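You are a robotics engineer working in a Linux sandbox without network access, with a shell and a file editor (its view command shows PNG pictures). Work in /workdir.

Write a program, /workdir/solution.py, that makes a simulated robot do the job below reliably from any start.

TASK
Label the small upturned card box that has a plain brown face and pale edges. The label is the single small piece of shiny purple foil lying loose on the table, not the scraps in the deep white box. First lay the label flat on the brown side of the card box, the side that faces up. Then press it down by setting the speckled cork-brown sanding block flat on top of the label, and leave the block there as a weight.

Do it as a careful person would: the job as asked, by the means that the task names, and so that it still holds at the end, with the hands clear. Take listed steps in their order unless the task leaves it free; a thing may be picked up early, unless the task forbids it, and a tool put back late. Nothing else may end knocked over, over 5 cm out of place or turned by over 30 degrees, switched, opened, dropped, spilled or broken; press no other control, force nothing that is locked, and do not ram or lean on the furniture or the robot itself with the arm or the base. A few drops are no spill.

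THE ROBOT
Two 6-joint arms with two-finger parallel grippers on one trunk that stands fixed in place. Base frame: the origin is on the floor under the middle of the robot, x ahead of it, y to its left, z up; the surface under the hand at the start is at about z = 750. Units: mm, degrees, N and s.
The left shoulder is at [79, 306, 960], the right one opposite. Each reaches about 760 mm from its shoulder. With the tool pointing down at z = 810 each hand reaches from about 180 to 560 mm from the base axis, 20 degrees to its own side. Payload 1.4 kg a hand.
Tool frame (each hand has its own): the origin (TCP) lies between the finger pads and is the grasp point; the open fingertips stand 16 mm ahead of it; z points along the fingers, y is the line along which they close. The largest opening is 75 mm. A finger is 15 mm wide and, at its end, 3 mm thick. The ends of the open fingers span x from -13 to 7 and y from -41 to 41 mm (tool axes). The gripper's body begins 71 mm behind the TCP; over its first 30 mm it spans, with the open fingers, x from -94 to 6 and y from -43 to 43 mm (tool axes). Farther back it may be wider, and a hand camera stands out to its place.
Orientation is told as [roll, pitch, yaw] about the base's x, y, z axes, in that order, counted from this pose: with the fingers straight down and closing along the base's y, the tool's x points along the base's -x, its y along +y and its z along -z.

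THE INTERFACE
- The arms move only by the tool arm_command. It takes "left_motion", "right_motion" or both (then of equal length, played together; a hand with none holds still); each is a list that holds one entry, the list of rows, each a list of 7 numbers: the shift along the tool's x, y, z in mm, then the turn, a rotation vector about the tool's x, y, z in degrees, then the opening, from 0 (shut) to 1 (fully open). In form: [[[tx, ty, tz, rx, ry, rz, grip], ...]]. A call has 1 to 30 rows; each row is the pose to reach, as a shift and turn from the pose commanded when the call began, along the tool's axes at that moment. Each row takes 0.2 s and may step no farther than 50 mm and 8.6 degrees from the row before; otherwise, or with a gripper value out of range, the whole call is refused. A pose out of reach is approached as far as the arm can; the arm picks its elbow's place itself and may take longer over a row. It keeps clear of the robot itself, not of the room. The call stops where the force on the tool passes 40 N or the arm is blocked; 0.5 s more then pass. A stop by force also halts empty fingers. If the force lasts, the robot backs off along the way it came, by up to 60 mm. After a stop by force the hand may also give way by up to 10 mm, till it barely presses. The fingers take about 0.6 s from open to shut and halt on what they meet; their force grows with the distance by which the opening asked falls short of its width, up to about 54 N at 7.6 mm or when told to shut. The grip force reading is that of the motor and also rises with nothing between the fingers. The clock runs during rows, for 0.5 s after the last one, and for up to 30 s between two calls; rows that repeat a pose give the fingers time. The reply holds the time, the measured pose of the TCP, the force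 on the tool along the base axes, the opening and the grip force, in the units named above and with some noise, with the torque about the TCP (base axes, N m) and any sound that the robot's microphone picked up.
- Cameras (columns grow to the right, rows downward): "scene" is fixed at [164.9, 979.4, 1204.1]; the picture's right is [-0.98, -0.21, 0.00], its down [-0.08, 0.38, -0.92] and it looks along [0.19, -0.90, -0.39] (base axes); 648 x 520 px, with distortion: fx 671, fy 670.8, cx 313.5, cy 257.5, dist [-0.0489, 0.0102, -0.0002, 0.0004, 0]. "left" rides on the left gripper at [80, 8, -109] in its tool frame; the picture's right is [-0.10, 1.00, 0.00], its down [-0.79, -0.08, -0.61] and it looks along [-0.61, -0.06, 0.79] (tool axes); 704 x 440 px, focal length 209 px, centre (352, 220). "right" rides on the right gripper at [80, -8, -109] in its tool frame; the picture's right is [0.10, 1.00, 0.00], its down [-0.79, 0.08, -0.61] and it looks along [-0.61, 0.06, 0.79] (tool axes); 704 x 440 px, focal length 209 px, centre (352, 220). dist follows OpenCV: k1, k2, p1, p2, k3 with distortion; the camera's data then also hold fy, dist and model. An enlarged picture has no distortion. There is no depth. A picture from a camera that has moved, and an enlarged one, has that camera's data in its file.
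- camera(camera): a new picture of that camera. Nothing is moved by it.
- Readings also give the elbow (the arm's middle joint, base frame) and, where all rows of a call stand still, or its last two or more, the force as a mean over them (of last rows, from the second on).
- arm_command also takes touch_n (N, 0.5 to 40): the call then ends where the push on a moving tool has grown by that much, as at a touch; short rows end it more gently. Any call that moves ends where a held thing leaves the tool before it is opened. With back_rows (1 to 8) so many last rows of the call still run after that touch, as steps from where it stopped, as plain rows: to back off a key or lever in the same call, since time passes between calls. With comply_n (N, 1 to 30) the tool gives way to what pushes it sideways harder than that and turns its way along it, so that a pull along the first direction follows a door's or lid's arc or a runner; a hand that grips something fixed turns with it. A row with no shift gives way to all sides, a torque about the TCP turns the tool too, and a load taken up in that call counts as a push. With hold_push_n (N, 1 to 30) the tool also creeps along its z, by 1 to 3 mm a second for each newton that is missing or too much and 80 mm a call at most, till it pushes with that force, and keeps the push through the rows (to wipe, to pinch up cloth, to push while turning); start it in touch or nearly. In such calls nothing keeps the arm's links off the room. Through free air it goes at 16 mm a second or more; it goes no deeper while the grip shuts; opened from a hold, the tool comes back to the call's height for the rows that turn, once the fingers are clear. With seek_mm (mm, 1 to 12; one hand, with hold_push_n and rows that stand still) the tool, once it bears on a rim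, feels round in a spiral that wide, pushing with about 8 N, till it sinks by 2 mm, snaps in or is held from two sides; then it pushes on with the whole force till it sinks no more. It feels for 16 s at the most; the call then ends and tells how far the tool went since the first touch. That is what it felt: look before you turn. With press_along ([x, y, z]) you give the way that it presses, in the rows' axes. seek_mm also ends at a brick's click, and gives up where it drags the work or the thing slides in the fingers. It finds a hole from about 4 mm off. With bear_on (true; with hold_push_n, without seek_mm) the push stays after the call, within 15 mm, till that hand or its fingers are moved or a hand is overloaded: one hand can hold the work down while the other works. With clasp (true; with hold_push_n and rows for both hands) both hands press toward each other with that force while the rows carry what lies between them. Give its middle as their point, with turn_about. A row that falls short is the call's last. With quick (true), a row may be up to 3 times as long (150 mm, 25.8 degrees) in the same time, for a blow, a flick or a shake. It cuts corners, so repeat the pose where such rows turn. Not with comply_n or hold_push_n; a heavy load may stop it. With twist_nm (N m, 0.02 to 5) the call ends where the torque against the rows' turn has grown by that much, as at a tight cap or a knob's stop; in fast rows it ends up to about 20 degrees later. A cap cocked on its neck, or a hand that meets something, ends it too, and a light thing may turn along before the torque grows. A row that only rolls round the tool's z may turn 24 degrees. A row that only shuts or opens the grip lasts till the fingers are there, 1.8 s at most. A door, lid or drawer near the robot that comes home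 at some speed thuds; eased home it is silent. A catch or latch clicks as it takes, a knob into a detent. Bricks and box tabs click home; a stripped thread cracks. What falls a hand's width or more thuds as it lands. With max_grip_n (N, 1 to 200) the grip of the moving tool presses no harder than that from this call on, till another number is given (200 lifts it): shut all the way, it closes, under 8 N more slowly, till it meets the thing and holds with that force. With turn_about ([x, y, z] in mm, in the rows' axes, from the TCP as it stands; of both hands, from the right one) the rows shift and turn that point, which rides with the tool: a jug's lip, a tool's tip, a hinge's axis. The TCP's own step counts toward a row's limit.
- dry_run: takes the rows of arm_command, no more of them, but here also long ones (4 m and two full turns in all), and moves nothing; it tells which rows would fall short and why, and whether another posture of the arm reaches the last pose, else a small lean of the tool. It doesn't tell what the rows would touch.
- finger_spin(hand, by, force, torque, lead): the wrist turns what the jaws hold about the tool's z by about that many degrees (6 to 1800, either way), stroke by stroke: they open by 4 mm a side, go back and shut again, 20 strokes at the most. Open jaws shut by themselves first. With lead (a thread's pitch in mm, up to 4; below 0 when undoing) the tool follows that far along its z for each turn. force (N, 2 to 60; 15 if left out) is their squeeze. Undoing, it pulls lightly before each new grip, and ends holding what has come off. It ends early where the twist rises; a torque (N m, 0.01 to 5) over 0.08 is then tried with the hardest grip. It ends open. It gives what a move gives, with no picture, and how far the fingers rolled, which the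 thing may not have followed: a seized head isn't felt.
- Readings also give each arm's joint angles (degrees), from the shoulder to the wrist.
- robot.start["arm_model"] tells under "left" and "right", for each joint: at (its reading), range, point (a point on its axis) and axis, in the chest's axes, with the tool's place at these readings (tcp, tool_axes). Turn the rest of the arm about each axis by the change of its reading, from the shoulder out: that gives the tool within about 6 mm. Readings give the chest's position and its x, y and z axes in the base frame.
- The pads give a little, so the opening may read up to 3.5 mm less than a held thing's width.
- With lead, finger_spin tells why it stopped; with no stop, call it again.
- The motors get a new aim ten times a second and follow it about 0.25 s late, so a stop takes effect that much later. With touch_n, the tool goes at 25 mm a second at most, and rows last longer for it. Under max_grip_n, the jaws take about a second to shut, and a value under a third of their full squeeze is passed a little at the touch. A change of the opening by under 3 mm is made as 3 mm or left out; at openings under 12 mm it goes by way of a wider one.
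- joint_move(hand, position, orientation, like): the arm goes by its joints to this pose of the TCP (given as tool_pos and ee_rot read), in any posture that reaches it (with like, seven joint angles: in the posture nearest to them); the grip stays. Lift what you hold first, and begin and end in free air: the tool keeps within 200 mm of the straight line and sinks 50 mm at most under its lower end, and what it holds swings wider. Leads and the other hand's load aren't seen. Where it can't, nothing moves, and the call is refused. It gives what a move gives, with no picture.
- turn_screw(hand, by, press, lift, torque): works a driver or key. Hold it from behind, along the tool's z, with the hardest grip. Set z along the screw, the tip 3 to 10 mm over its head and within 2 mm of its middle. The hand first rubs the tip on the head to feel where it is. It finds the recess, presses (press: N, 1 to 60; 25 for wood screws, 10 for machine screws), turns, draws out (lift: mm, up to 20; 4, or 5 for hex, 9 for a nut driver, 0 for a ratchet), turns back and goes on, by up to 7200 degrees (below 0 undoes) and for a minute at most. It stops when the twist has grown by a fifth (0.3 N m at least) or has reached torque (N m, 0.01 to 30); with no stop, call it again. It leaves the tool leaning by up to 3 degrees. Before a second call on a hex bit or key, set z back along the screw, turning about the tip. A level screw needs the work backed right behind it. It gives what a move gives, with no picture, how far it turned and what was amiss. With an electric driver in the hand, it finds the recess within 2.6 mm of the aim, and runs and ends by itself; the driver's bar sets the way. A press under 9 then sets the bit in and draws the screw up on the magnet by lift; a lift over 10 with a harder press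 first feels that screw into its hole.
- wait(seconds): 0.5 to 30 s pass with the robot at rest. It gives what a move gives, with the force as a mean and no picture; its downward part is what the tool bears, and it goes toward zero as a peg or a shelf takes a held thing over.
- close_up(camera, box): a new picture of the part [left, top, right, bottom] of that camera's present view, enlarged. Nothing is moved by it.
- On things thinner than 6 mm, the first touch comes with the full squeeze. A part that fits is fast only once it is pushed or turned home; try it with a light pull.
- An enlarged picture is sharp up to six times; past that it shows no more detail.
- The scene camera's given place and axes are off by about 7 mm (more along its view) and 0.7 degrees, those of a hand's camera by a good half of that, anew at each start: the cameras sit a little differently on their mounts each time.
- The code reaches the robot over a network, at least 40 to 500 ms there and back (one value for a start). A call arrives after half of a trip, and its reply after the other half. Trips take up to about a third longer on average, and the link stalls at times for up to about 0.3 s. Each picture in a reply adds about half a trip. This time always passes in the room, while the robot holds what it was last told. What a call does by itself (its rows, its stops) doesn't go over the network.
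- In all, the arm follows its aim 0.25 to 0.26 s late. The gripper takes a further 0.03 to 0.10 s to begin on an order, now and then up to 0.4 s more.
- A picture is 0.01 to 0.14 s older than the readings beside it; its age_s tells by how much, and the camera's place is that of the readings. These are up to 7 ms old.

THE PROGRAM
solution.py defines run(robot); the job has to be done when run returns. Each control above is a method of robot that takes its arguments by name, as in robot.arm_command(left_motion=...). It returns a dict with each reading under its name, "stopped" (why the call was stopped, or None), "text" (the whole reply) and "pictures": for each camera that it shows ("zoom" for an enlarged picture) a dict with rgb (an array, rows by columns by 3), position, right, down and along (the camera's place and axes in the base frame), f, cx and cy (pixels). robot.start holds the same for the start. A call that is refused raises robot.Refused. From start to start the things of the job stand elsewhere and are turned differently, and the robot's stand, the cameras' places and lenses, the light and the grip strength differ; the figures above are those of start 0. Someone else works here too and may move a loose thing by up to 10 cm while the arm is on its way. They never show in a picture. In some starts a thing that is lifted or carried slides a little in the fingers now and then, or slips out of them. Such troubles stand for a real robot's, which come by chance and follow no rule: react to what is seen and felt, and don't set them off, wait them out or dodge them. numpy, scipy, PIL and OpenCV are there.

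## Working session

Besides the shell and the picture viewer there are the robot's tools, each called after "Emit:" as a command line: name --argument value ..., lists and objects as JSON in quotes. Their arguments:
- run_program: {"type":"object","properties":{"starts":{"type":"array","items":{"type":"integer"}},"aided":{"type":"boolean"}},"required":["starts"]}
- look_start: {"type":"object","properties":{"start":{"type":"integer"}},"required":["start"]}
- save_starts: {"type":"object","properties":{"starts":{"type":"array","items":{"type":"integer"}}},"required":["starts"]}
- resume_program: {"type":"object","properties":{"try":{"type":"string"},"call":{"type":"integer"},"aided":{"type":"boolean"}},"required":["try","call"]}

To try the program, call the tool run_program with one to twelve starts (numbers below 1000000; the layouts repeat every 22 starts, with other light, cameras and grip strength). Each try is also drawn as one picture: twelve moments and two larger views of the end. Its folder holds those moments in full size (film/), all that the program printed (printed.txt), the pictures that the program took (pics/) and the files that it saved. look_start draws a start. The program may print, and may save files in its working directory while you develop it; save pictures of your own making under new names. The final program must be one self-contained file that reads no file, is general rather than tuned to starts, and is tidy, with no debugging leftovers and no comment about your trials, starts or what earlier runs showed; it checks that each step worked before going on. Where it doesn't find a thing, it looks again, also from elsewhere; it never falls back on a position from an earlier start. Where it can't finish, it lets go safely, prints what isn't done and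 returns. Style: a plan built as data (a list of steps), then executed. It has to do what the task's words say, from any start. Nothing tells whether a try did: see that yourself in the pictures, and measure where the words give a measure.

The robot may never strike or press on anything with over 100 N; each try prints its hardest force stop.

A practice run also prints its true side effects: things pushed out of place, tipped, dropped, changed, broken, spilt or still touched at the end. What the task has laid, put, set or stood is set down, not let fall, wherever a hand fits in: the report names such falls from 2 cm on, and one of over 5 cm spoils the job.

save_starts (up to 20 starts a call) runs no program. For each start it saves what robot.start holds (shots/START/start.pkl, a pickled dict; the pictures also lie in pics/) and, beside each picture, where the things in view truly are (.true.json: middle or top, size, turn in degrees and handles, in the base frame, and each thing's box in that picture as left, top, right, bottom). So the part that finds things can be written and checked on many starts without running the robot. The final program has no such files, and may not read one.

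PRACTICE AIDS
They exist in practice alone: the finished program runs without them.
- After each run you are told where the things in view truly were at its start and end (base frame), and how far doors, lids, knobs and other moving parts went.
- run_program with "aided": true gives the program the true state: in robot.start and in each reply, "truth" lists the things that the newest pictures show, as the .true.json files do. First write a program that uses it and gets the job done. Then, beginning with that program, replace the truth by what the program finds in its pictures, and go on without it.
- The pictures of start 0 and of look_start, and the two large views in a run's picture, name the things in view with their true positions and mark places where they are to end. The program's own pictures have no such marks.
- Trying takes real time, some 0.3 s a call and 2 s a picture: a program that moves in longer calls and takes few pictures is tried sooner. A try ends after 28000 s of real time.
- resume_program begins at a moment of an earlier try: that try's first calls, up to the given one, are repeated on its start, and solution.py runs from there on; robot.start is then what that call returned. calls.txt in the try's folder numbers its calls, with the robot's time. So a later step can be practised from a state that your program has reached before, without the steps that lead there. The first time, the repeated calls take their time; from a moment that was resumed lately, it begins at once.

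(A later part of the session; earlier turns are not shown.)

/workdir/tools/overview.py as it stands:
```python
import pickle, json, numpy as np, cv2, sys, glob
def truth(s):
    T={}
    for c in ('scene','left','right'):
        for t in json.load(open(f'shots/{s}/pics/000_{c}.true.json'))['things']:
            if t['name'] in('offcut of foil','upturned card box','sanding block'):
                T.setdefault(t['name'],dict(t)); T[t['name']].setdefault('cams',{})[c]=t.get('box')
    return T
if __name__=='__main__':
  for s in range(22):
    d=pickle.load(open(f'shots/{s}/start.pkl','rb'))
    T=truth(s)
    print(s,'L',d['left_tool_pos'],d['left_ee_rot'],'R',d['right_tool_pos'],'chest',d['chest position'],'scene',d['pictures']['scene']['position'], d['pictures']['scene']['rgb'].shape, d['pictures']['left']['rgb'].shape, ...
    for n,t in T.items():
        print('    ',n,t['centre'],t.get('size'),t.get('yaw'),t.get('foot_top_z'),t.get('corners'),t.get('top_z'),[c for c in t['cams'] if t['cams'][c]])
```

```bash
cd /workdir && cat src/b_arm.py
```

```text
# ---------------------------------------------------------------- arms

class Linkage:
    """Forward and inverse kinematics of one arm."""

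    MARGIN = np.array([3.0, 3.0, 18.0, 2.0, 3.0, 4.0])  # kept from each joint's ends

    def __init__(self, model, chest):
        self.used = [i for i, (low, high) in enumerate(model["range"]) if high > low]
        self.home = np.array(model["at"])[self.used]
        self.range = np.array(model["range"])[self.used]
        self.points = np.array(model["point"])[self.used] + chest
        axes = np.array(model["axis"])[self.used]
        self.axes = axes / np.linalg.norm(axes, axis=1)[:, None]
        self.tcp = np.array(model["tcp"]) + chest
        self.tool = Rotation.from_matrix(np.transpose(model["tool_axes"])).as_matrix()
        self.foot = self.points[0, :2]

    def _chain(self, joints):
        turn, shift, axes, points = np.eye(3), np.zeros(3), [], []
        for axis, point, own in zip(self.axes, self.points, rotation(self.axes * (joints - self.home)[:, None])):
            axes.append(turn @ axis)
            points.append(turn @ point + shift)
            turn, shift = turn @ own, shift + turn @ (point - own @ point)
        return turn @ self.tcp + shift, turn @ self.tool, np.array(axes), np.array(points)

    def pose(self, joints):
        return self._chain(joints)[:2]

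    def heading(self, joints):
        """Bearing of the upright plane in which the arm bends."""
        return joints[0] * self.axes[0, 2]

    def solve(self, position, axes, seed):
        """Joint angles for a pose, or None if the arm has none."""
        joints = np.array(seed, float)
        for _ in range(40):
            at, facing, joint_axes, points = self._chain(joints)
            error = np.r_[position - at, rotation_vector(axes @ facing.T)]
            if np.abs(error).max() < 1e-3:
                return wrap(joints)
            jacobian = np.vstack([np.radians(np.cross(joint_axes, at - points)).T, joint_axes.T])
            step = np.linalg.lstsq(jacobian, error, rcond=None)[0]
            joints += step * min(1.0, 25.0 / np.abs(step).max())
        return None

    def allows(self, joints):
        return joints is not None and bool(
            (joints > self.range[:, 0] + self.MARGIN).all() and (joints < self.range[:, 1] - self.MARGIN).all())


class Calibration:
    """How a hand and its camera truly lie against the readings, learnt from the hand's own pictures."""

    DRIFT = np.diag([0.3, 0.3, 1.2]) ** 2  # change of the bias from one picture to the next

    def __init__(self, picture, position, axes):
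        self.bias = np.zeros(3)  # lean about the arm's heading, lean across it, height
        self.spread = np.diag([3.0, 3.5, 5.0]) ** 2
        self.twist, self.twist_spread = 0.0, 4.0 ** 2  # turn about the vertical
        self.sightings = {}
        self.nominal_mount = axes.T @ (picture["position"] - position)
        self.mount_shifts = []
        camera_axes = np.column_stack([picture[key] for key in ("right", "down", "along")])
        self.camera_axes = axes.T @ Rotation.from_matrix(camera_axes).as_matrix()

    @property
    def mount(self):
        return self.nominal_mount + (np.median(self.mount_shifts, axis=0) if self.mount_shifts else 0.0)

    @property
    def knows_lean(self):
        return max(self.spread[0, 0], self.spread[1, 1]) < 0.7 ** 2

    def error(self, heading, bias=None):
        """Shift, and turn about the TCP, that lead from a read pose to the true one."""
        bias = self.bias if bias is None else bias
        return np.array([0.0, 0.0, bias[2]]), spin(self.twist) @ rotation(spin(heading) @ [bias[0], bias[1], 0.0])

    def learn_height(self, read_z, true_z):
        gain = self.spread[:, 2] / (self.spread[2, 2] + self.DRIFT[2, 2])
        self.bias = self.bias + gain * (true_z - read_z - self.bias[2])
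        self.spread = self.spread - np.outer(gain, self.spread[2])
        self.bias[2] = true_z - read_z

    def learn_twist(self, thing, hand_xy, place):
        """A thing that stays put must seem to move against the hand; any angle between the two is the twist."""
        seen = spin(-self.twist)[:2, :2] @ (place.xy - hand_xy)
        now = hand_xy, seen, place.yaw - self.twist
        before = self.sightings.setdefault(thing, now)
        moved, seemed = hand_xy - before[0], before[1] - seen
        span = np.linalg.norm(moved)
        if span < 50 and abs(np.linalg.norm(seemed) - span) < 8:
            return
        self.sightings[thing] = now
        if abs(np.linalg.norm(seemed) - span) < 5 + 0.04 * span and abs(wrap(now[2] - before[2], 180)) < 3:
            noise = np.degrees(4.0 / span) ** 2 + 1.0
            surprise = wrap(bearing(moved) - bearing(seemed) - self.twist)
            if surprise ** 2 < 9 * (self.twist_spread + noise):
                gain = self.twist_spread / (self.twist_spread + noise)
                self.twist += gain * surprise
                self.twist_spread *= 1 - gain


class Arm:
    """One arm with its fingers pointing down. Poses given to it and told by it are the calibrated ones."""

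    FAST, CARRY, SLOW, CREEP = 36.0, 22.0, 10.0, 5.0  # largest step of a row
    FRICTION = np.array([0.2, 0.7, 0.42, 0.32, 0.15, 0.32])  # how far a joint trails its aim
    SAG = np.array([0.0, -0.1, 0.1, -0.1, 0.0, -0.05])

    def __init__(self, robot, side):
        self.robot, self.side = robot, side
        self.linkage = Linkage(robot.start["arm_model"][side], np.array(robot.start["chest position"]))
        self._take(robot.start)
        self.aim = self.joints.copy()
        self.opening = OPEN
        self.load = None
        self.white = None
        self.calibration = Calibration(robot.start["pictures"][side], *self.linkage.pose(self.joints))

    def _take(self, reply):
        axes = Rotation.from_euler("xyz", reply[f"{self.side}_ee_rot"], degrees=True).as_matrix() @ pointing_down(0)
        coarse = np.array(reply[f"{self.side}_joint angles"])[self.linkage.used]
        fine = self.linkage.solve(np.array(reply[f"{self.side}_tool_pos"]), axes, coarse)
        self.joints = coarse if fine is None else fine
        self.width = reply[f"{self.side}_grip_width"]
        self.squeeze = reply[f"{self.side}_grasp_force"]

    def pose(self, joints=None, bias=None):
        joints = self.joints if joints is None else joints
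        position, axes = self.linkage.pose(joints)
        shift, turn = self.calibration.error(self.linkage.heading(joints), bias)
        return position + shift, turn @ axes

    @property
    def position(self):
        return self.pose()[0]

    @property
    def yaw(self):
        position, axes = self.pose()
        return self._unwound(position, bearing(-axes[:, 0]))

    def _unwound(self, position, yaw):
        """The yaw as the wrist reaches it, counted on from the arm's heading."""
        heading = bearing(position[:2] - self.linkage.foot)
        return heading + wrap(yaw - heading)

    def _solve(self, position, axes, seed):
        for _ in range(2):
            if seed is not None:
                shift, turn = self.calibration.error(self.linkage.heading(seed))
                seed = self.linkage.solve(position - shift, turn.T @ axes, seed)
        return seed

    def reaches(self, position, yaw):
        return self.linkage.allows(self._solve(np.array(position, float), pointing_down(yaw), self.linkage.home))

    def _play(self, aims, openings):
        """Send joint aims as rows of tool poses."""
        for first in range(0, len(aims), 30):
            position, axes = self.linkage.pose(self.aim)
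            rows = []
            for aim, opening in zip(aims[first:first + 30], openings[first:first + 30]):
                to, facing = self.linkage.pose(aim)
                row = np.r_[axes.T @ (to - position), rotation_vector(axes.T @ facing), opening / OPEN]
                rows.append(row.tolist())
            reply = self.robot.arm_command(**{f"{self.side}_motion": [rows]})
            self._take(reply)
            self.aim, self.opening = aim, opening
            if reply["stopped"]:
                self.aim = self.joints.copy()
                raise Setback(f"the {self.side} arm was stopped: {reply['stopped']}")

    def move(self, position, yaw=None, pace=FAST):
        """Go in a straight line, leading each joint by as much as its friction makes it trail."""
        goal, (start, axes), start_yaw = np.array(position, float), self.pose(), self.yaw
        turn = 0.0 if yaw is None else self._unwound(goal, yaw) - start_yaw
        lean = rotation_vector(axes @ pointing_down(start_yaw).T)
        count = int(np.ceil(1.5 * max(distance(start, goal) / pace, abs(turn) / min(6.5, pace / 4), 1.0)))
        lead = np.clip(self.aim - self.joints - self.SAG, -1.6 * self.FRICTION, 1.6 * self.FRICTION)
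        joints, anchor, aims = self.joints, self.joints, []
        for share in np.linspace(0, 1, count + 1)[1:]:
            share = share * share * (3 - 2 * share)
            facing = rotation((1 - share) * lean) @ pointing_down(start_yaw + share * turn)
            joints = self._solve(start + share * (goal - start), facing, joints)
            if joints is None:
                raise Setback(f"the {self.side} arm cannot reach {np.round(goal)}")
            way = np.sign(joints - anchor) * (np.abs(joints - anchor) > 0.06)
            lead = np.where(way != 0, way * np.maximum(self.FRICTION, way * lead * (count < 5)), lead)
            anchor = np.where(way != 0, joints, anchor)
            aims.append(joints + self.SAG + lead)
        self._play(aims + aims[-1:], [self.opening] * (count + 1))

    def settle(self, position, yaw, pace=SLOW, within=1.0):
        """Move, then correct until the readings agree sideways."""
        self.move(position, yaw, pace)
        for _ in range(3):
            if distance(self.position[:2], position[:2]) < within and abs(self.position[2] - position[2]) < 3:
                break
            self.move(position, yaw, self.SLOW)

    def touch_down(self, xy, yaw, expected_z, press=3.5, search=12.0):
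        """Sink until the tool stays `press` mm above its aim; tell whether it met something within `search`."""
        for depth in np.arange(press, search + press, 2.5):
            self.move([*xy, expected_z - depth], yaw, self.CREEP)
            if self.position[2] - (expected_z - depth) > press:
                return True
        return False

    def ease(self):
        """Take the push off what the tool bears on, and stay."""
        lead = np.clip(self.aim - self.joints - self.SAG, -self.FRICTION, self.FRICTION)
        self._play([self.joints + self.SAG + lead], [self.opening])

    def grip(self, opening, step=4.0):
        count = max(1, int(abs(opening - self.opening) / step))
        openings = [*np.linspace(self.opening, opening, count + 1)[1:], opening]
        self._play([self.aim] * len(openings), openings)

    def look(self):
        reply = self.robot.camera(camera=self.side)
        self._take(reply)
        return View(self, reply["pictures"][self.side])
```

```bash
cd /workdir && cat src/c_vision.py && cat tools/offline.py tools/base.py tools/mont.py
```

```text
# ---------------------------------------------------------------- seeing

def grown(mask, radius):
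    disc = cv2.getStructuringElement(cv2.MORPH_ELLIPSE, (2 * radius + 1, 2 * radius + 1))
    return cv2.dilate(mask.astype(np.uint8), disc) > 0


def shrunk(mask, radius):
    return ~grown(~mask, radius)


def table_grid(cell):
    """Points all over the work area, as rows along x and columns along y."""
    return np.stack(np.meshgrid(*(np.arange(*span, cell) for span in WORK_AREA.T), indexing="ij"), axis=-1)


class View:
    """A picture of a hand's camera, sorted into colours, with the geometry to measure in it."""

    FINGERTIP = (6.0, 1.2, 15.5)  # the corner that the camera sees: tool x, y beyond the opening, z

    def __init__(self, arm, picture):
        self.arm, self.joints = arm, arm.joints
        self.focal, self.centre = picture["f"], np.array([picture["cx"], picture["cy"]])
        self.shape = picture["rgb"].shape[:2]
        rgb = cv2.GaussianBlur(picture["rgb"].astype(np.float32), (0, 0), 0.8) + 2
        rgb /= self._white(rgb)
        red, green, blue = np.log(rgb).transpose(2, 0, 1)
        self.brightness = rgb.max(axis=2)
        self.purple = (red - green > 0.3) & (blue - green > 0.3) & (self.brightness > 0.1)
        self.brown = ((red - blue > 0.45) & (red - green > 0.19) & (red - green < 0.52) & (green - blue > 0.12)
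                      & (green - blue < 0.75) & (self.brightness > 0.3))
        self.pale = (np.abs(red - blue) < 0.45) & (self.brightness > 0.38) & ~self.purple
        self.cloth = self.pale & (np.abs(red - blue) < 0.22) & (np.abs(red - green) < 0.12)
        self.dark = (self.brightness <= 0.38) & (np.abs(red - blue) < 0.45) & ~self.purple
        self.grain = np.abs(cv2.GaussianBlur(red, (0, 0), 0.8) - cv2.GaussianBlur(red, (0, 0), 2.5))
        self.hidden = self.dark.copy()
        if arm.load is None and arm.width > OPEN - 2:
            self._learn_mount()

    def _white(self, rgb):
        """Colour of the tablecloth, against which all other colours are judged."""
        samples = self.sample(rgb, table_grid(10.0), TABLE_Z).reshape(-1, 3)
        samples = samples[samples.min(axis=1) > 25]
        tint = np.log(samples[:, :2] / samples[:, 1:])
        samples = samples[(np.abs(tint - [-0.04, 0.0]) < 0.15).all(axis=1)]
        if len(samples) > 60:
            self.arm.white = np.median(samples[samples[:, 1] > 0.65 * np.percentile(samples[:, 1], 95)], axis=0)
        return np.percentile(rgb, 85, axis=(0, 1)) if self.arm.white is None else self.arm.white

    def camera(self, bias=None):
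        position, axes = self.arm.pose(self.joints, bias)
        return position + axes @ self.arm.calibration.mount, axes @ self.arm.calibration.camera_axes

    def project(self, points, bias=None):
        origin, axes = self.camera(bias)
        local = (np.asarray(points) - origin) @ axes
        return self.centre + self.focal * local[..., :2] / np.maximum(local[..., 2:], 1.0)

    def on_level(self, pixels, z):
        """Where the lines of sight through these pixels meet a level plane."""
        origin, axes = self.camera()
        rays = np.c_[(pixels - self.centre) / self.focal, np.ones(len(pixels))] @ axes.T
        return origin[:2] + rays[:, :2] * (z - origin[2]) / np.minimum(rays[:, 2:], -1e-3)

    def sample(self, image, grid, z):
        """The image as a map from above, of a level plane; 0 where the picture does not show it."""
        pixels = self.project(np.dstack([grid, np.full(grid.shape[:2], z)])).astype(np.float32)
        return cv2.remap(image.astype(np.float32), np.clip(pixels, -9, 9999), None, cv2.INTER_LINEAR)

    def region(self, points):
        """Mask of what a convex body with these corners covers."""
        mask = np.zeros(self.shape, np.uint8)
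        cv2.fillConvexPoly(mask, np.int32(np.round(np.clip(hull(self.project(points)), -9999, 9999))), 1)
        return mask > 0

    def _learn_mount(self):
        """Find how the camera sits on the hand from where it sees the two fingertips."""
        calibration, equations, values = self.arm.calibration, [], []
        right, down, along = calibration.camera_axes.T
        for side in (-1, 1):
            x, beyond, z = self.FINGERTIP
            tip = np.array([x, side * (self.arm.width / 2 + beyond), z]) - calibration.nominal_mount
            pixel = self._fingertip(self.centre + self.focal * np.array([tip @ right, tip @ down]) / (tip @ along))
            if pixel is None:
                return
            for axis, slope in zip((right, down), (pixel - self.centre) / self.focal):
                equations.append(axis - slope * along)
                values.append(equations[-1] @ tip)
        shift = np.linalg.lstsq(np.array(equations), np.array(values), rcond=None)[0]
        if np.linalg.norm(shift) < 15 and np.abs(np.array(equations) @ shift - values).max() < 0.8:
            calibration.mount_shifts.append(shift)

    def _fingertip(self, near, reach=26, zoom=4):
        """The point of the dark finger that rises into a window round `near`, if it stands out clearly."""
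        left, top = np.int32(near) - reach
        window = np.s_[top:top + 2 * reach, left:left + 2 * reach]
        light = cv2.resize(np.where(self.purple, 1.0, self.brightness)[window], None, fx=zoom, fy=zoom,
                           interpolation=cv2.INTER_CUBIC)
        level = 0.5 * (np.percentile(light[-8 * zoom:], 8) + np.percentile(light, 60))
        labels = cv2.connectedComponents((light < level).astype(np.uint8), connectivity=4)[1]
        rising = labels[-1][labels[-1] > 0]
        if level < 0.3 or not len(rising):
            return None
        rows, columns = np.nonzero(labels == np.bincount(rising).argmax())
        end, neck = columns[rows < rows.min() + 2 * zoom], columns[rows < rows.min() + 9 * zoom]
        if not 2 * zoom < rows.min() < (2 * reach - 10) * zoom or np.ptp(end) > 6 * zoom or np.ptp(neck) > 12 * zoom:
            return None
        return np.array([left, top]) + (np.array([end.mean(), rows.min() - 0.5]) + 0.5) / zoom - 0.5


def outline_points(thing, place):
    """Corners of the part of a thing that shows as one brown patch."""
    if thing is BOX:
        return rectangle(place, BOX.length - 2 * PALE_EDGE, BOX.width - 2 * PALE_EDGE, BOX.height)
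    return cuboid(thing, place)


def likely_places(view, thing, patch, z, count=4, cell=4.0):
    """Places where a map from above shows a patch of the size of the thing's top."""
    grid = table_grid(cell)
    seen = view.sample(np.where(view.hidden, 0.0, np.where(patch, 1.0, -1.0)), grid, z + thing.height)
    span = np.arange(-88.0, 89.0, cell)
    around = np.stack(np.meshgrid(span, span, indexing="ij"), axis=-1)
    yaws, scores = np.arange(0.0, 180.0, 7.5), []
    for yaw in yaws:
        beyond = (np.abs(offset_in(Place(0.0, yaw, z), around)) - [thing.length / 2, thing.width / 2]).max(axis=-1)
        inside, ring = beyond < -2, (beyond > 2) & (beyond < 14)
        kernel = inside / inside.sum() - 0.7 * ring / ring.sum()
        scores.append(cv2.filter2D(seen, -1, kernel, borderType=cv2.BORDER_CONSTANT))
    best, best_yaw = np.max(scores, axis=0), yaws[np.argmax(scores, axis=0)]
    for _ in range(count):
        index = np.unravel_index(best.argmax(), best.shape)
        if best[index] < 0.5:
            return
        yield Place(grid[index], best_yaw[index], z)
        best[np.linalg.norm(grid - grid[index], axis=-1) < 45] = 0


Fit = namedtuple("Fit", "place bias spread support doubt")


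def fit_outline(view, thing, patch, edge, guess):
    """Fit the thing's outline, and with it the hand's bias, to the edge of the patch found at `guess`.

    `support` is the share of the outline that lies on that edge, `doubt` the share in plain view that does not.
    """
    calibration = view.arm.calibration
    labels = cv2.connectedComponents(patch.astype(np.uint8), connectivity=4)[1]
    covered = np.bincount(labels[view.region(outline_points(thing, guess)) & patch], minlength=1)
    if covered.max() < 150:
        return None
    patch = np.isin(labels, np.flatnonzero(covered > 0.15 * covered.max()))
    contours = cv2.findContours(patch.astype(np.uint8), cv2.RETR_EXTERNAL, cv2.CHAIN_APPROX_NONE)[0]
    points = np.vstack(contours)[:, 0]
    points = points[edge[points[:, 1], points[:, 0]]].astype(float)
    origin, axes = view.camera()
    per_mm = view.focal / max(40.0, ([*guess.xy, guess.z + thing.height] - origin) @ axes[:, 2])

    def outline(state):
        return hull(view.project(outline_points(thing, Place(state[:2], state[2], guess.z)), state[3:]))

    def misfit(state, chosen):
        return outside_by(outline(state), chosen) + 0.45

    start = np.r_[guess.xy, guess.yaw, calibration.bias]
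    prior = np.diag([30.0 ** -2, 30.0 ** -2, 20.0 ** -2, 0, 0, 0])
    prior[3:, 3:] = np.linalg.inv(calibration.spread + calibration.DRIFT)
    state, noise = start.copy(), 0.35 if thing is BOX else 1.2
    for gate in (14, 11, 8, 6, 4, 3, 2, 1.5, 1.5):
        gate = max(gate * per_mm, 2.0)
        chosen = points[np.abs(misfit(state, points)) < gate]
        if len(chosen) < 30:
            return None
        errors = misfit(state, chosen)
        slopes = np.column_stack([(misfit(state + 0.01 * unit, chosen) - errors) / 0.01 for unit in np.eye(6)])
        weights = 16 / (len(chosen) * max(noise, gate / 6) ** 2) / (1 + (3 * errors / gate) ** 2)
        information = slopes.T @ (weights[:, None] * slopes) + prior
        state = state - np.linalg.solve(information, slopes.T @ (weights * errors) + prior @ (state - start))

    place, corners = Place(state[:2], state[2], guess.z), outline(state)
    if np.abs(corners).max() > 3000:
        return None
    rim = np.vstack([np.linspace(a, b, int(distance(a, b) / 2) + 2)
                     for a, b in zip(corners, np.roll(corners, -1, axis=0))])
    on_edge = np.linalg.norm(rim[:, None] - chosen, axis=-1).min(axis=1) < 2 + noise + 0.5 * per_mm
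    pixels = np.clip(np.int32(np.round(rim)), 0, np.subtract(view.shape[::-1], 1))
    in_view = ~blind_spots(view)[pixels[:, 1], pixels[:, 0]]
    inside = np.zeros(view.shape, np.uint8)
    cv2.fillConvexPoly(inside, np.int32(corners), 1)
    inside = shrunk(inside > 0, 3) & ~grown(view.hidden | view.purple, 3)
    unfilled = 1 - patch[inside].mean() if inside.any() else 1.0
    return Fit(place, state[3:], np.linalg.inv(information)[3:, 3:], on_edge.mean(),
               max((in_view & ~on_edge).mean(), unfilled))


def blind_spots(view):
    """Where an outline cannot be judged: beside what is hidden and at the picture's border."""
    blind = grown(view.hidden, 3)
    blind[:3] = blind[-3:] = blind[:, :3] = blind[:, -3:] = True
    return blind


def find_solid(view, thing, z=TABLE_Z, expected=None):
    """The place of the box or the block. Where it is expected, a smaller part of its outline will do."""
    patch = grown(shrunk(view.brown & ~view.hidden, 1), 1)
    edge = grown(view.pale, 3) & ~blind_spots(view)
    fit = fit_outline(view, thing, patch, edge, expected) if expected is not None else None
    if not (fit and fit.support > 0.3 and fit.doubt < 0.25 * fit.support):
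        fits = [fit_outline(view, thing, patch, edge, guess) for guess in likely_places(view, thing, patch, z)]
        fits = [fit for fit in fits if fit and fit.support > 0.6 and fit.doubt < 0.25]
        fit = max(fits, key=lambda fit: fit.support - fit.doubt, default=None)
    if fit is None:
        return None
    calibration, hand_xy = view.arm.calibration, view.arm.pose(view.joints)[0][:2]
    calibration.bias, calibration.spread = fit.bias, fit.spread
    twist = calibration.twist
    if fit.support > 0.6:
        calibration.learn_twist(thing, hand_xy, fit.place)
    twist = calibration.twist - twist
    return Place(hand_xy + spin(twist)[:2, :2] @ (fit.place.xy - hand_xy), fit.place.yaw + twist, fit.place.z)


Sheet = namedtuple("Sheet", "place length width outline whole")


def find_label(view, z):
    """The purple sheet on a level surface, or None. Scraps among other foils are passed over."""
    count, labels = cv2.connectedComponents(grown(view.purple, 3).astype(np.uint8))
    sheets = []
    for index in range(1, count):
        patch = (labels == index) & view.purple
        if patch.sum() < 40:
            continue
        ring = grown(patch, 9) & ~grown(patch, 4) & ~view.hidden
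        outline = view.on_level(hull(np.argwhere(patch)[:, ::-1]).astype(float), z + LABEL.height)
        middle, sides, yaw = cv2.minAreaRect(outline.astype(np.float32))
        plain = ring.any() and (view.pale | view.brown)[ring].mean() > 0.8 and view.pale[grown(patch, 60)].any()
        if plain and 20 < max(sides) < 1.5 * LABEL.length and (WORK_AREA[0] < middle).all() \
                and (middle < WORK_AREA[1]).all():
            place = Place(np.array(middle), yaw + (90 if sides[1] > sides[0] else 0), z)
            whole = not (grown(patch, 1) & grown(shrunk(view.hidden, 2), 3)).any()
            sheets.append(Sheet(place, max(sides), min(sides), outline, whole))
    return max(sheets, key=lambda sheet: sheet.length * sheet.width, default=None)


import sys,pickle,time,glob,json
sys.path.insert(0,'tools')
exec(''.join(open(f'src/{n}.py').read() for n in('a_head','b_arm','c_vision')))
from overview import truth
np.set_printoptions(precision=1,suppress=True,linewidth=200,sign=' ')
class Fake:
    def __init__(s,start): s.start=start
def err(pl,t,off=0):
    if pl is None: return '        none        '
    d=pl.xy-t['centre'][:2]
    return '%6.1f %6.1f %6.1f'%(*d,wrap(pl.yaw-t.get('yaw',28)-off,180))
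if __name__=='__main__':
  starts=[int(a) for a in sys.argv[1:]] or range(22); M=[]
  for s in starts:
    d=pickle.load(open(f'shots/{s}/start.pkl','rb')); T=truth(s)
    for h in('left','right'):
        t=time.time(); A=Arm(Fake(d),h); v=View(A,d['pictures'][h]); c=A.calibration
        b=find_solid(v,BOX); k=find_solid(v,BLOCK); l=find_label(v,TABLE_Z)
        M+=c.mount_shifts
        print('%3d'%s,h[0],'box',err(b,T['upturned card box'],90),'| blk',err(k,T['sanding block']),'| lab',err(l and l.place,T['offcut of foil']),('%3d %3d %d'%(l.length,l.width,l.whole) if l else ' '*9),'bias',c.bias,'m',c.mount_shifts[0] if c.mount_shifts else None,'%.1fs'%(time.time()-t))
  print(np.mean(M,0),np.std(M,0),len(M))
import time, pickle, numpy as np, cv2
from scipy.spatial.transform import Rotation as Rot
R0=np.diag([-1.,1,-1])
def rot_of(rpy): return Rot.from_euler('xyz',rpy,degrees=True).as_matrix()@R0
def rpy_of(R): return Rot.from_matrix(R@R0).as_euler('xyz',degrees=True)
class X:
    def __init__(s,robot):
        s.r=robot; s.last=robot.start; s.log=[robot.start]; s.grip={h:min(1,robot.start[h+'_grip_width']/74.9) for h in('left','right')}
    def pose(s,h): return np.array(s.last[h+'_tool_pos']),rot_of(s.last[h+'_ee_rot'])
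    def call(s,name,**k):
        t=time.time(); o=getattr(s.r,name)(**k); 
        if 'left_tool_pos' in o: s.last=o
        s.log.append(o); s.dt=time.time()-t
        return o
    def show(s,h,tag=''):
        o=s.last
        print(tag,'t',o['t'],o[h+'_tool_pos'],o[h+'_ee_rot'],'F',o[h+'_ft_force'],'w',o[h+'_grip_width'],o[h+'_grasp_force'],'stop',o['stopped'],'pics',list(o.get('pictures',{})),'real %.1f'%s.dt,flush=True)
    def rel(s,h,d=(0,0,0),R=None,grip=None,step=30,hold=0,n=None,**k):
        p,Rm=s.pose(h); d=Rm.T@np.array(d,float)
        rv=np.zeros(3) if R is None else Rot.from_matrix(Rm.T@R).as_rotvec(degrees=True)
        n=n or int(max(1,np.ceil(np.linalg.norm(d)/step),np.ceil(np.linalg.norm(rv)/7)))
        g0=s.grip[h]; g1=g0 if grip is None else grip; s.grip[h]=g1
        rows=[[*map(float,d*(i+1)/n),*map(float,rv*(i+1)/n),float(g0+(g1-g0)*(i+1)/n)] for i in range(n)]
        rows+=[rows[-1]]*hold
        return s.call('arm_command',**{h+'_motion':[rows]},**k)
    def to(s,h,p,R=None,**k):
        return s.rel(h,np.array(p)-s.pose(h)[0],R,**k)
    def thing(s,name):
        for o in reversed(s.log):
            tr=o.get('truth')
            if tr:
                for t in (tr['things'] if isinstance(tr,dict) else tr):
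                    if name in t['name']: return t
    def save(s): pickle.dump([dict(o) for o in s.log],open('log.pkl','wb'))
def foil(x,near):
    o=x.last
    ts=[t for t in o.get('truth',[]) if t['name']=='offcut of foil' and np.linalg.norm(np.array(t['centre'])[:2]-near[:2])<330]
    for t in ts: print('    foil',t['centre'],t.get('own_corners'),t.get('top_z'),t.get('lies_open'))
def zoom_at(x,cam,p,half=45):
    c=x.r.start['pictures'][cam]; d=np.array(p)-c['position']; z=d@c['along']
    u=c['cx']+c['f']*d@c['right']/z; v=c['cy']+c['f']*d@c['down']/z
    return x.call('close_up',camera=cam,box=[int(u-half*1.25),int(v-half),int(u+half*1.25),int(v+half)])
import sys, cv2, numpy as np, glob, os
def mont(files,out,cols=2,w=704):
    ims=[]
    for f in files:
        im=cv2.imread(f); h=int(w*440/704)
        s=min(w/im.shape[1],h/im.shape[0]); im=cv2.resize(im,None,fx=s,fy=s,interpolation=cv2.INTER_AREA if s<1 else cv2.INTER_CUBIC)
        c=np.zeros((h,w,3),np.uint8); c[:min(h,im.shape[0]),:min(w,im.shape[1])]=im[:h,:w]
        p=f.split('/'); cv2.putText(c,(p[1][:3]+' ' if p[0]=='runs' else '')+os.path.basename(f)[:-4],(5,18),0,0.55,(0,255,255),1,cv2.LINE_AA); ims.append(c)
    while len(ims)%cols: ims.append(ims[0]*0)
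    cv2.imwrite(out,np.vstack([np.hstack(ims[i:i+cols]) for i in range(0,len(ims),cols)]))
if __name__=='__main__':
    mont(sys.argv[4:],sys.argv[1],int(sys.argv[2]),int(sys.argv[3]))
```

View /workdir/start0/pics/000_left.png

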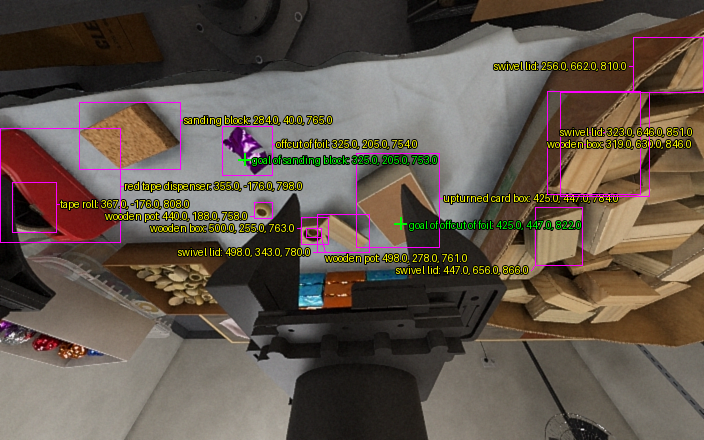

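```bash
cd /workdir && cat tools/e5.py tools/kin_inc.py tools/overview.py; ls runs/007_start3 runs/007_start3/pics; python3 tools/overview.py | head -40
```

```text
class Arm:
    def __init__(s,x,h):
        s.x=x; s.h=h; s.k=Kin(x.r.start,h); s.p,s.R=x.pose(h); s.rec=[]
    def q(s): return np.array(s.x.last[s.h+'_joint angles'])[J]
    def ok(s,p,R):
        q=s.k.ik(np.array(p,float),R,s.q()); a,B=s.k.fk(q)
        return np.linalg.norm(a-p)<.1 and (q>s.k.rng[:,0]+3).all() and (q<s.k.rng[:,1]-3).all() and q[2]>20
    def go(s,p,R,step=35,hold=0):
        p=np.array(p,float)
        if not s.ok(p,R): print('skip',p); return False
        d=s.R.T@(p-s.p); rv=Rot.from_matrix(s.R.T@R).as_rotvec(degrees=True)
        n=int(max(1,np.ceil(np.linalg.norm(d)/step),np.ceil(np.linalg.norm(rv)/7)))
        rows=[[*map(float,d*(i+1)/n),*map(float,rv*(i+1)/n),1.] for i in range(n)]; rows+=[rows[-1]]*hold
        o=s.x.call('arm_command',**{s.h+'_motion':[rows]}); s.p,s.R=p,R
        o['cmd']=(s.h,p,R)
        if o['stopped']: print(o['stopped'])
        return True
def run(robot):
    x=X(robot); L=Arm(x,'left'); Rr=Arm(x,'right')
    f=np.array(x.thing('foil')['centre']); b=np.array(x.thing('upturned')['centre']); k=np.array(x.thing('sanding')['centre'])
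    def Y(a): return rot_of([0,0,a])
    def over(A,c,z,yaw,back):
        u=np.array([np.cos(np.radians(yaw)),np.sin(np.radians(yaw))])
        if A.go([*(c[:2]+back*u),z],Y(yaw)): x.call('camera',camera=A.h)
    over(Rr,k,900,20,20); over(Rr,k,850,60,20)
    Rr.go([Rr.p[0],Rr.p[1],960],Rr.R)
    Rr.go([260,-320,1000],Y(0))
    for z,yaw,back in((980,0,40),(930,0,40),(880,0,30),(930,-50,40),(880,-50,30),(930,-100,40),(930,0,20),(930,50,40),(880,50,20)):
        over(L,b,z,yaw,back)
    L.go([*L.p[:2],930],Y(0))
    over(L,(f+b)/2,950,0,50); over(L,f,930,0,50); over(L,f,900,-62,0)
    for z in (850,820,800,790): L.go([*f[:2],z],Y(-62))
    x.call('camera',camera='left')
    rng=np.random.default_rng(1)
    for i in range(14):
        L.go([*f[:2],810]+rng.uniform(-1,1,3)*[12,12,10],Y(-62),hold=i%2*2)
    x.save()
J=[0,1,3,4,5,6]
class Kin:
    def __init__(s,start,h):
        m=start['arm_model'][h]; o=np.array(start['chest position'])
        s.at=np.array(m['at'])[J]; s.pt=np.array(m['point'])[J]+o; s.ax=np.array(m['axis'])[J]; s.ax/=np.linalg.norm(s.ax,axis=1)[:,None]
        s.p=np.array(m['tcp'])+o; s.R=Rot.from_matrix(np.array(m['tool_axes']).T).as_matrix(); s.rng=np.array(m['range'])[J]
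    def fk(s,q,jac=False):
        Rs=Rot.from_rotvec(s.ax*np.radians(q-s.at)[:,None]).as_matrix(); A=np.eye(3); t=np.zeros(3); ax=[];pt=[]
        for i in range(6):
            ax.append(A@s.ax[i]); pt.append(A@s.pt[i]+t)
            t=t+A@(s.pt[i]-Rs[i]@s.pt[i]); A=A@Rs[i]
        p=A@s.p+t; R=A@s.R
        if not jac: return p,R
        ax=np.array(ax); return p,R,np.vstack([np.cross(ax,p-np.array(pt)).T*np.pi/180,ax.T])
    def ik(s,p,R,q):
        q=np.array(q,float)
        for _ in range(30):
            a,B,Jm=s.fk(q,True); e=np.r_[p-a,Rot.from_matrix(R@B.T).as_rotvec(degrees=True)]
            if np.abs(e).max()<1e-4: break
            q+=np.clip(np.linalg.solve(Jm,e),-15,15)
        return q
import pickle, json, numpy as np, cv2, sys, glob
def truth(s):
    T={}
    for c in ('scene','left','right'):
        for t in json.load(open(f'shots/{s}/pics/000_{c}.true.json'))['things']:
            if t['name'] in('offcut of foil','upturned card box','sanding block'):
                T.setdefault(t['name'],dict(t)); T[t['name']].setdefault('cams',{})[c]=t.get('box')
    return T
if __name__=='__main__':
  for s in range(22):
    d=pickle.load(open(f'shots/{s}/start.pkl','rb'))
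    T=truth(s)
    print(s,'L',d['left_tool_pos'],d['left_ee_rot'],'R',d['right_tool_pos'],'chest',d['chest position'],'scene',d['pictures']['scene']['position'], d['pictures']['scene']['rgb'].shape, d['pictures']['left']['rgb'].shape, d['pictures']['left']['f'])
    for n,t in T.items():
        print('    ',n,t['centre'],t.get('size'),t.get('yaw'),t.get('foot_top_z'),t.get('corners'),t.get('top_z'),[c for c in t['cams'] if t['cams'][c]])
runs/007_start3:
calls.txt
film
film.png
log.pkl
pics
printed.txt
solution.py

runs/007_start3/pics:
000_left.json
000_left.png
000_right.json
000_right.png
000_scene.json
000_scene.png
004_left.json
004_left.png
007_left.json
007_left.png
009_left.json
009_left.png
011_left.json
011_left.png
014_left.json
014_left.png
016_left.json
016_left.png
018_left.json
018_left.png
022_left.json
022_left.png
028_left.json
028_left.png
0 L [292.1, 383.5, 969.4] [-0.3, -0.2, 0.2] R [271.5, 31.8, 937.2] chest [-0.0, -0.0, 960.1] scene [ 164.9  979.4 1204.1] (520, 648, 3) (440, 704, 3) 209.4
     offcut of foil [325.0, 205.0, 754.0] None None None [[367.0, 200.0, 756.0], [342.0, 241.0, 760.0], [283.0, 211.0, 761.0], [306.0, 169.0, 754.0]] 761.0 ['scene', 'left', 'right']
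     upturned card box [425.0, 447.0, 784.0] [92.0, 120.0, 69.0] -60.0 [750.0, 819.0] None None ['scene', 'left', 'right']
     sanding block [284.0, 40.0, 765.0] [110.0, 62.0, 30.0] -77.0 [750.0, 780.0] None None ['scene', 'left', 'right']
1 L [304.6, 133.8, 998.7] [-0.5, 0.0, -0.3] R [298.6, -148.1, 989.1] chest [-0.0, -0.0, 959.9] scene [ 957.5  114.9 1214.8] (520, 648, 3) (440, 704, 3) 209.4
     offcut of foil [325.0, -45.0, 754.0] None None None [[367.0, -50.0, 756.0], [342.0, -9.0, 760.0], [283.0, -39.0, 761.0], [306.0, -81.0, 754.0]] 761.0 ['scene', 'left', 'right']
     upturned card box [336.0, 166.0, 784.0] [92.0, 120.0, 69.0] 174.0 [750.0, 819.0] None None ['scene', 'left', 'right']
     sanding block [395.0, -168.0, 765.0] [110.0, 62.0, 30.0] 115.0 [750.0, 780.0] None None ['scene', 'left', 'right']
2 L [310.8, 338.8, 985.7] [-0.1, -0.1, -0.5] R [271.1, -19.9, 981.1] chest [0.0, -0.2, 960.2] scene [1053.6  136.8 1160. ] (520, 648, 3) (440, 704, 3) 209.4
     offcut of foil [375.0, 155.0, 754.0] None None None [[417.0, 150.0, 756.0], [392.0, 191.0, 760.0], [333.0, 161.0, 761.0], [356.0, 119.0, 754.0]] 761.0 ['scene', 'left', 'right']
     upturned card box [433.0, 331.0, 784.0] [92.0, 120.0, 69.0] 101.0 [750.0, 819.0] None None ['scene', 'left', 'right']
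     sanding block [450.0, -41.0, 765.0] [110.0, 62.0, 30.0] -135.0 [750.0, 780.0] None None ['scene', 'left', 'right']
3 L [393.2, 342.5, 937.1] [-0.4, -0.5, -0.7] R [273.4, -12.3, 936.3] chest [-0.1, -0.1, 960.1] scene [ 208.4  907.4 1117.5] (520, 648, 3) (440, 704, 3) 209.4
     offcut of foil [425.0, 105.0, 754.0] None None None [[467.0, 100.0, 756.0], [442.0, 141.0, 760.0], [383.0, 111.0, 761.0], [406.0, 69.0, 754.0]] 761.0 ['scene', 'left', 'right']
     upturned card box [443.0, 364.0, 784.0] [92.0, 120.0, 69.0] 34.0 [750.0, 819.0] None None ['scene', 'left', 'right']
     sanding block [474.0, -93.0, 765.0] [110.0, 62.0, 30.0] -74.0 [750.0, 780.0] None None ['scene', 'left', 'right']
4 L [279.7, 184.9, 1011.3] [0.4, -0.3, 0.1] R [367.0, -144.5, 936.6] chest [-0.1, 0.1, 960.0] scene [ 961.3   40.6 1093.7] (520, 648, 3) (440, 704, 3) 209.4
     offcut of foil [325.0, 5.0, 754.0] None None None [[367.0, 0.0, 756.0], [342.0, 41.0, 760.0], [283.0, 11.0, 761.0], [306.0, -31.0, 754.0]] 761.0 ['scene', 'left', 'right']
     upturned card box [363.0, 238.0, 784.0] [92.0, 120.0, 69.0] 142.0 [750.0, 819.0] None None ['scene', 'left', 'right']
     sanding block [276.0, -87.0, 765.0] [110.0, 62.0, 30.0] -80.0 [750.0, 780.0] None None ['scene', 'left', 'right']
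5 L [331.2, 211.9, 936.0] [0.5, 0.5, -0.1] R [320.8, -97.3, 937.4] chest [0.0, -0.1, 960.1] scene [ -47.8  759.3 1170.3] (520, 648, 3) (440, 704, 3) 209.4
     offcut of foil [275.0, 5.0, 754.0] None None None [[317.0, 0.0, 756.0], [292.0, 41.0, 760.0], [233.0, 11.0, 761.0], [256.0, -31.0, 754.0]] 761.0 ['scene', 'left', 'right']
     upturned card box [261.0, 242.0, 784.0] [92.0, 120.0, 69.0] -111.0 [750.0, 819.0] None None ['scene', 'left', 'right']
     sanding block [366.0, -82.0, 765.0] [110.0, 62.0, 30.0] 2.0 [750.0, 780.0] None None ['scene', 'left', 'right']
6 L [328.6, 217.4, 985.2] [-0.5, 0.0, 0.0] R [268.3, -54.1, 964.5] chest [0.1, -0.1, 959.9] scene [ 941.2   91.1 1177.7] (520, 648, 3) (440, 704, 3) 209.4
     offcut of foil [375.0, 55.0, 754.0] None None None [[417.0, 50.0, 756.0], [392.0, 91.0, 760.0], [333.0, 61.0, 761.0], [356.0, 19.0, 754.0]] 761.0 ['scene', 'left', 'right']
     upturned card box [331.0, 193.0, 784.0] [92.0, 120.0, 69.0] -100.0 [750.0, 819.0] None None ['scene', 'left', 'right']
     sanding block [356.0, -131.0, 765.0] [110.0, 62.0, 30.0] -11.0 [750.0, 780.0] None None ['scene', 'left', 'right']
7 L [297.9, 465.7, 936.6] [0.4, 0.0, 0.3] R [271.4, 14.3, 937.4] chest [-0.0, -0.1, 960.0] scene [ 980.5  117.2 1196.7] (520, 648, 3) (440, 704, 3) 209.4
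     offcut of foil [325.0, 205.0, 754.0] None None None [[367.0, 200.0, 756.0], [342.0, 241.0, 760.0], [283.0, 211.0, 761.0], [306.0, 169.0, 754.0]] 761.0 ['scene', 'left', 'right']
     upturned card box [301.0, 296.0, 784.0] [92.0, 120.0, 69.0] -75.0 [750.0, 819.0] None None ['scene', 'left', 'right']
     sanding block [433.0, 61.0, 765.0] [110.0, 62.0, 30.0] -20.0 [750.0, 780.0] None None ['scene', 'left', 'right']
8 L [287.0, 275.3, 995.7] [0.4, -0.9, 0.2] R [270.3, 33.8, 937.5] chest [0.2, 0.0, 959.9] scene [ 862.6  599.6 1173.7] (520, 648, 3) (440, 704, 3) 209.4
     offcut of foil [425.0, 205.0, 754.0] None None None [[467.0, 200.0, 756.0], [442.0, 241.0, 760.0], [383.0, 211.0, 761.0], [406.0, 169.0, 754.0]] 761.0 ['scene', 'left', 'right']
     upturned card box [437.0, 332.0, 784.0] [92.0, 120.0, 69.0] -3.0 [750.0, 819.0] None None ['scene', 'left', 'right']
     sanding block [432.0, 104.0, 765.0] [110.0, 62.0, 30.0] 85.0 [750.0, 780.0] None None ['scene', 'left', 'right']
9 L [307.7, 452.0, 936.6] [0.4, 0.0, 0.2] R [270.5, 28.9, 936.8] chest [0.0, -0.1, 959.8] scene [ 985.2  228.1 1160.1] (520, 648, 3) (440, 704, 3) 209.4
     offcut of foil [325.0, 205.0, 754.0] None None None [[367.0, 200.0, 756.0], [342.0, 241.0, 760.0], [283.0, 211.0, 761.0], [306.0, 169.0, 754.0]] 761.0 ['scene', 'left', 'right']
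     upturned card box [356.0, 365.0, 784.0] [92.0, 120.0, 69.0] 0.0 [750.0, 819.0] None None ['scene', 'left', 'right']
     sanding block [440.0, 97.0, 765.0] [110.0, 62.0, 30.0] 10.0 [750.0, 780.0] None None ['scene', 'left', 'right']
```

```bash
cd /workdir && cat > tools/tips.py <<'E'
import sys,pickle,cv2,numpy as np
ims=[]
for s in range(22):
    d=pickle.load(open(f'shots/{s}/start.pkl','rb'))
    p=d['pictures']['left']; im=p['rgb'][160:240,270:440,::-1]
    im=cv2.resize(im,None,fx=2.2,fy=2.2,interpolation=cv2.INTER_CUBIC); cv2.putText(im,'%d f%.0f'%(s,p['f']),(3,14),0,.5,(0,255,255)); ims.append(im)
while len(ims)%4: ims.append(ims[0]*0)
cv2.imwrite('view/a.png',np.vstack([np.hstack(ims[i:i+4]) for i in range(0,len(ims),4)]))
E
python3 tools/tips.py; python3 tools/mont.py view/b.png 3 500 runs/007_start3/pics/0{04,07,09,11,14,16,18,22,28}_left.png
```

```text
(no output)
```

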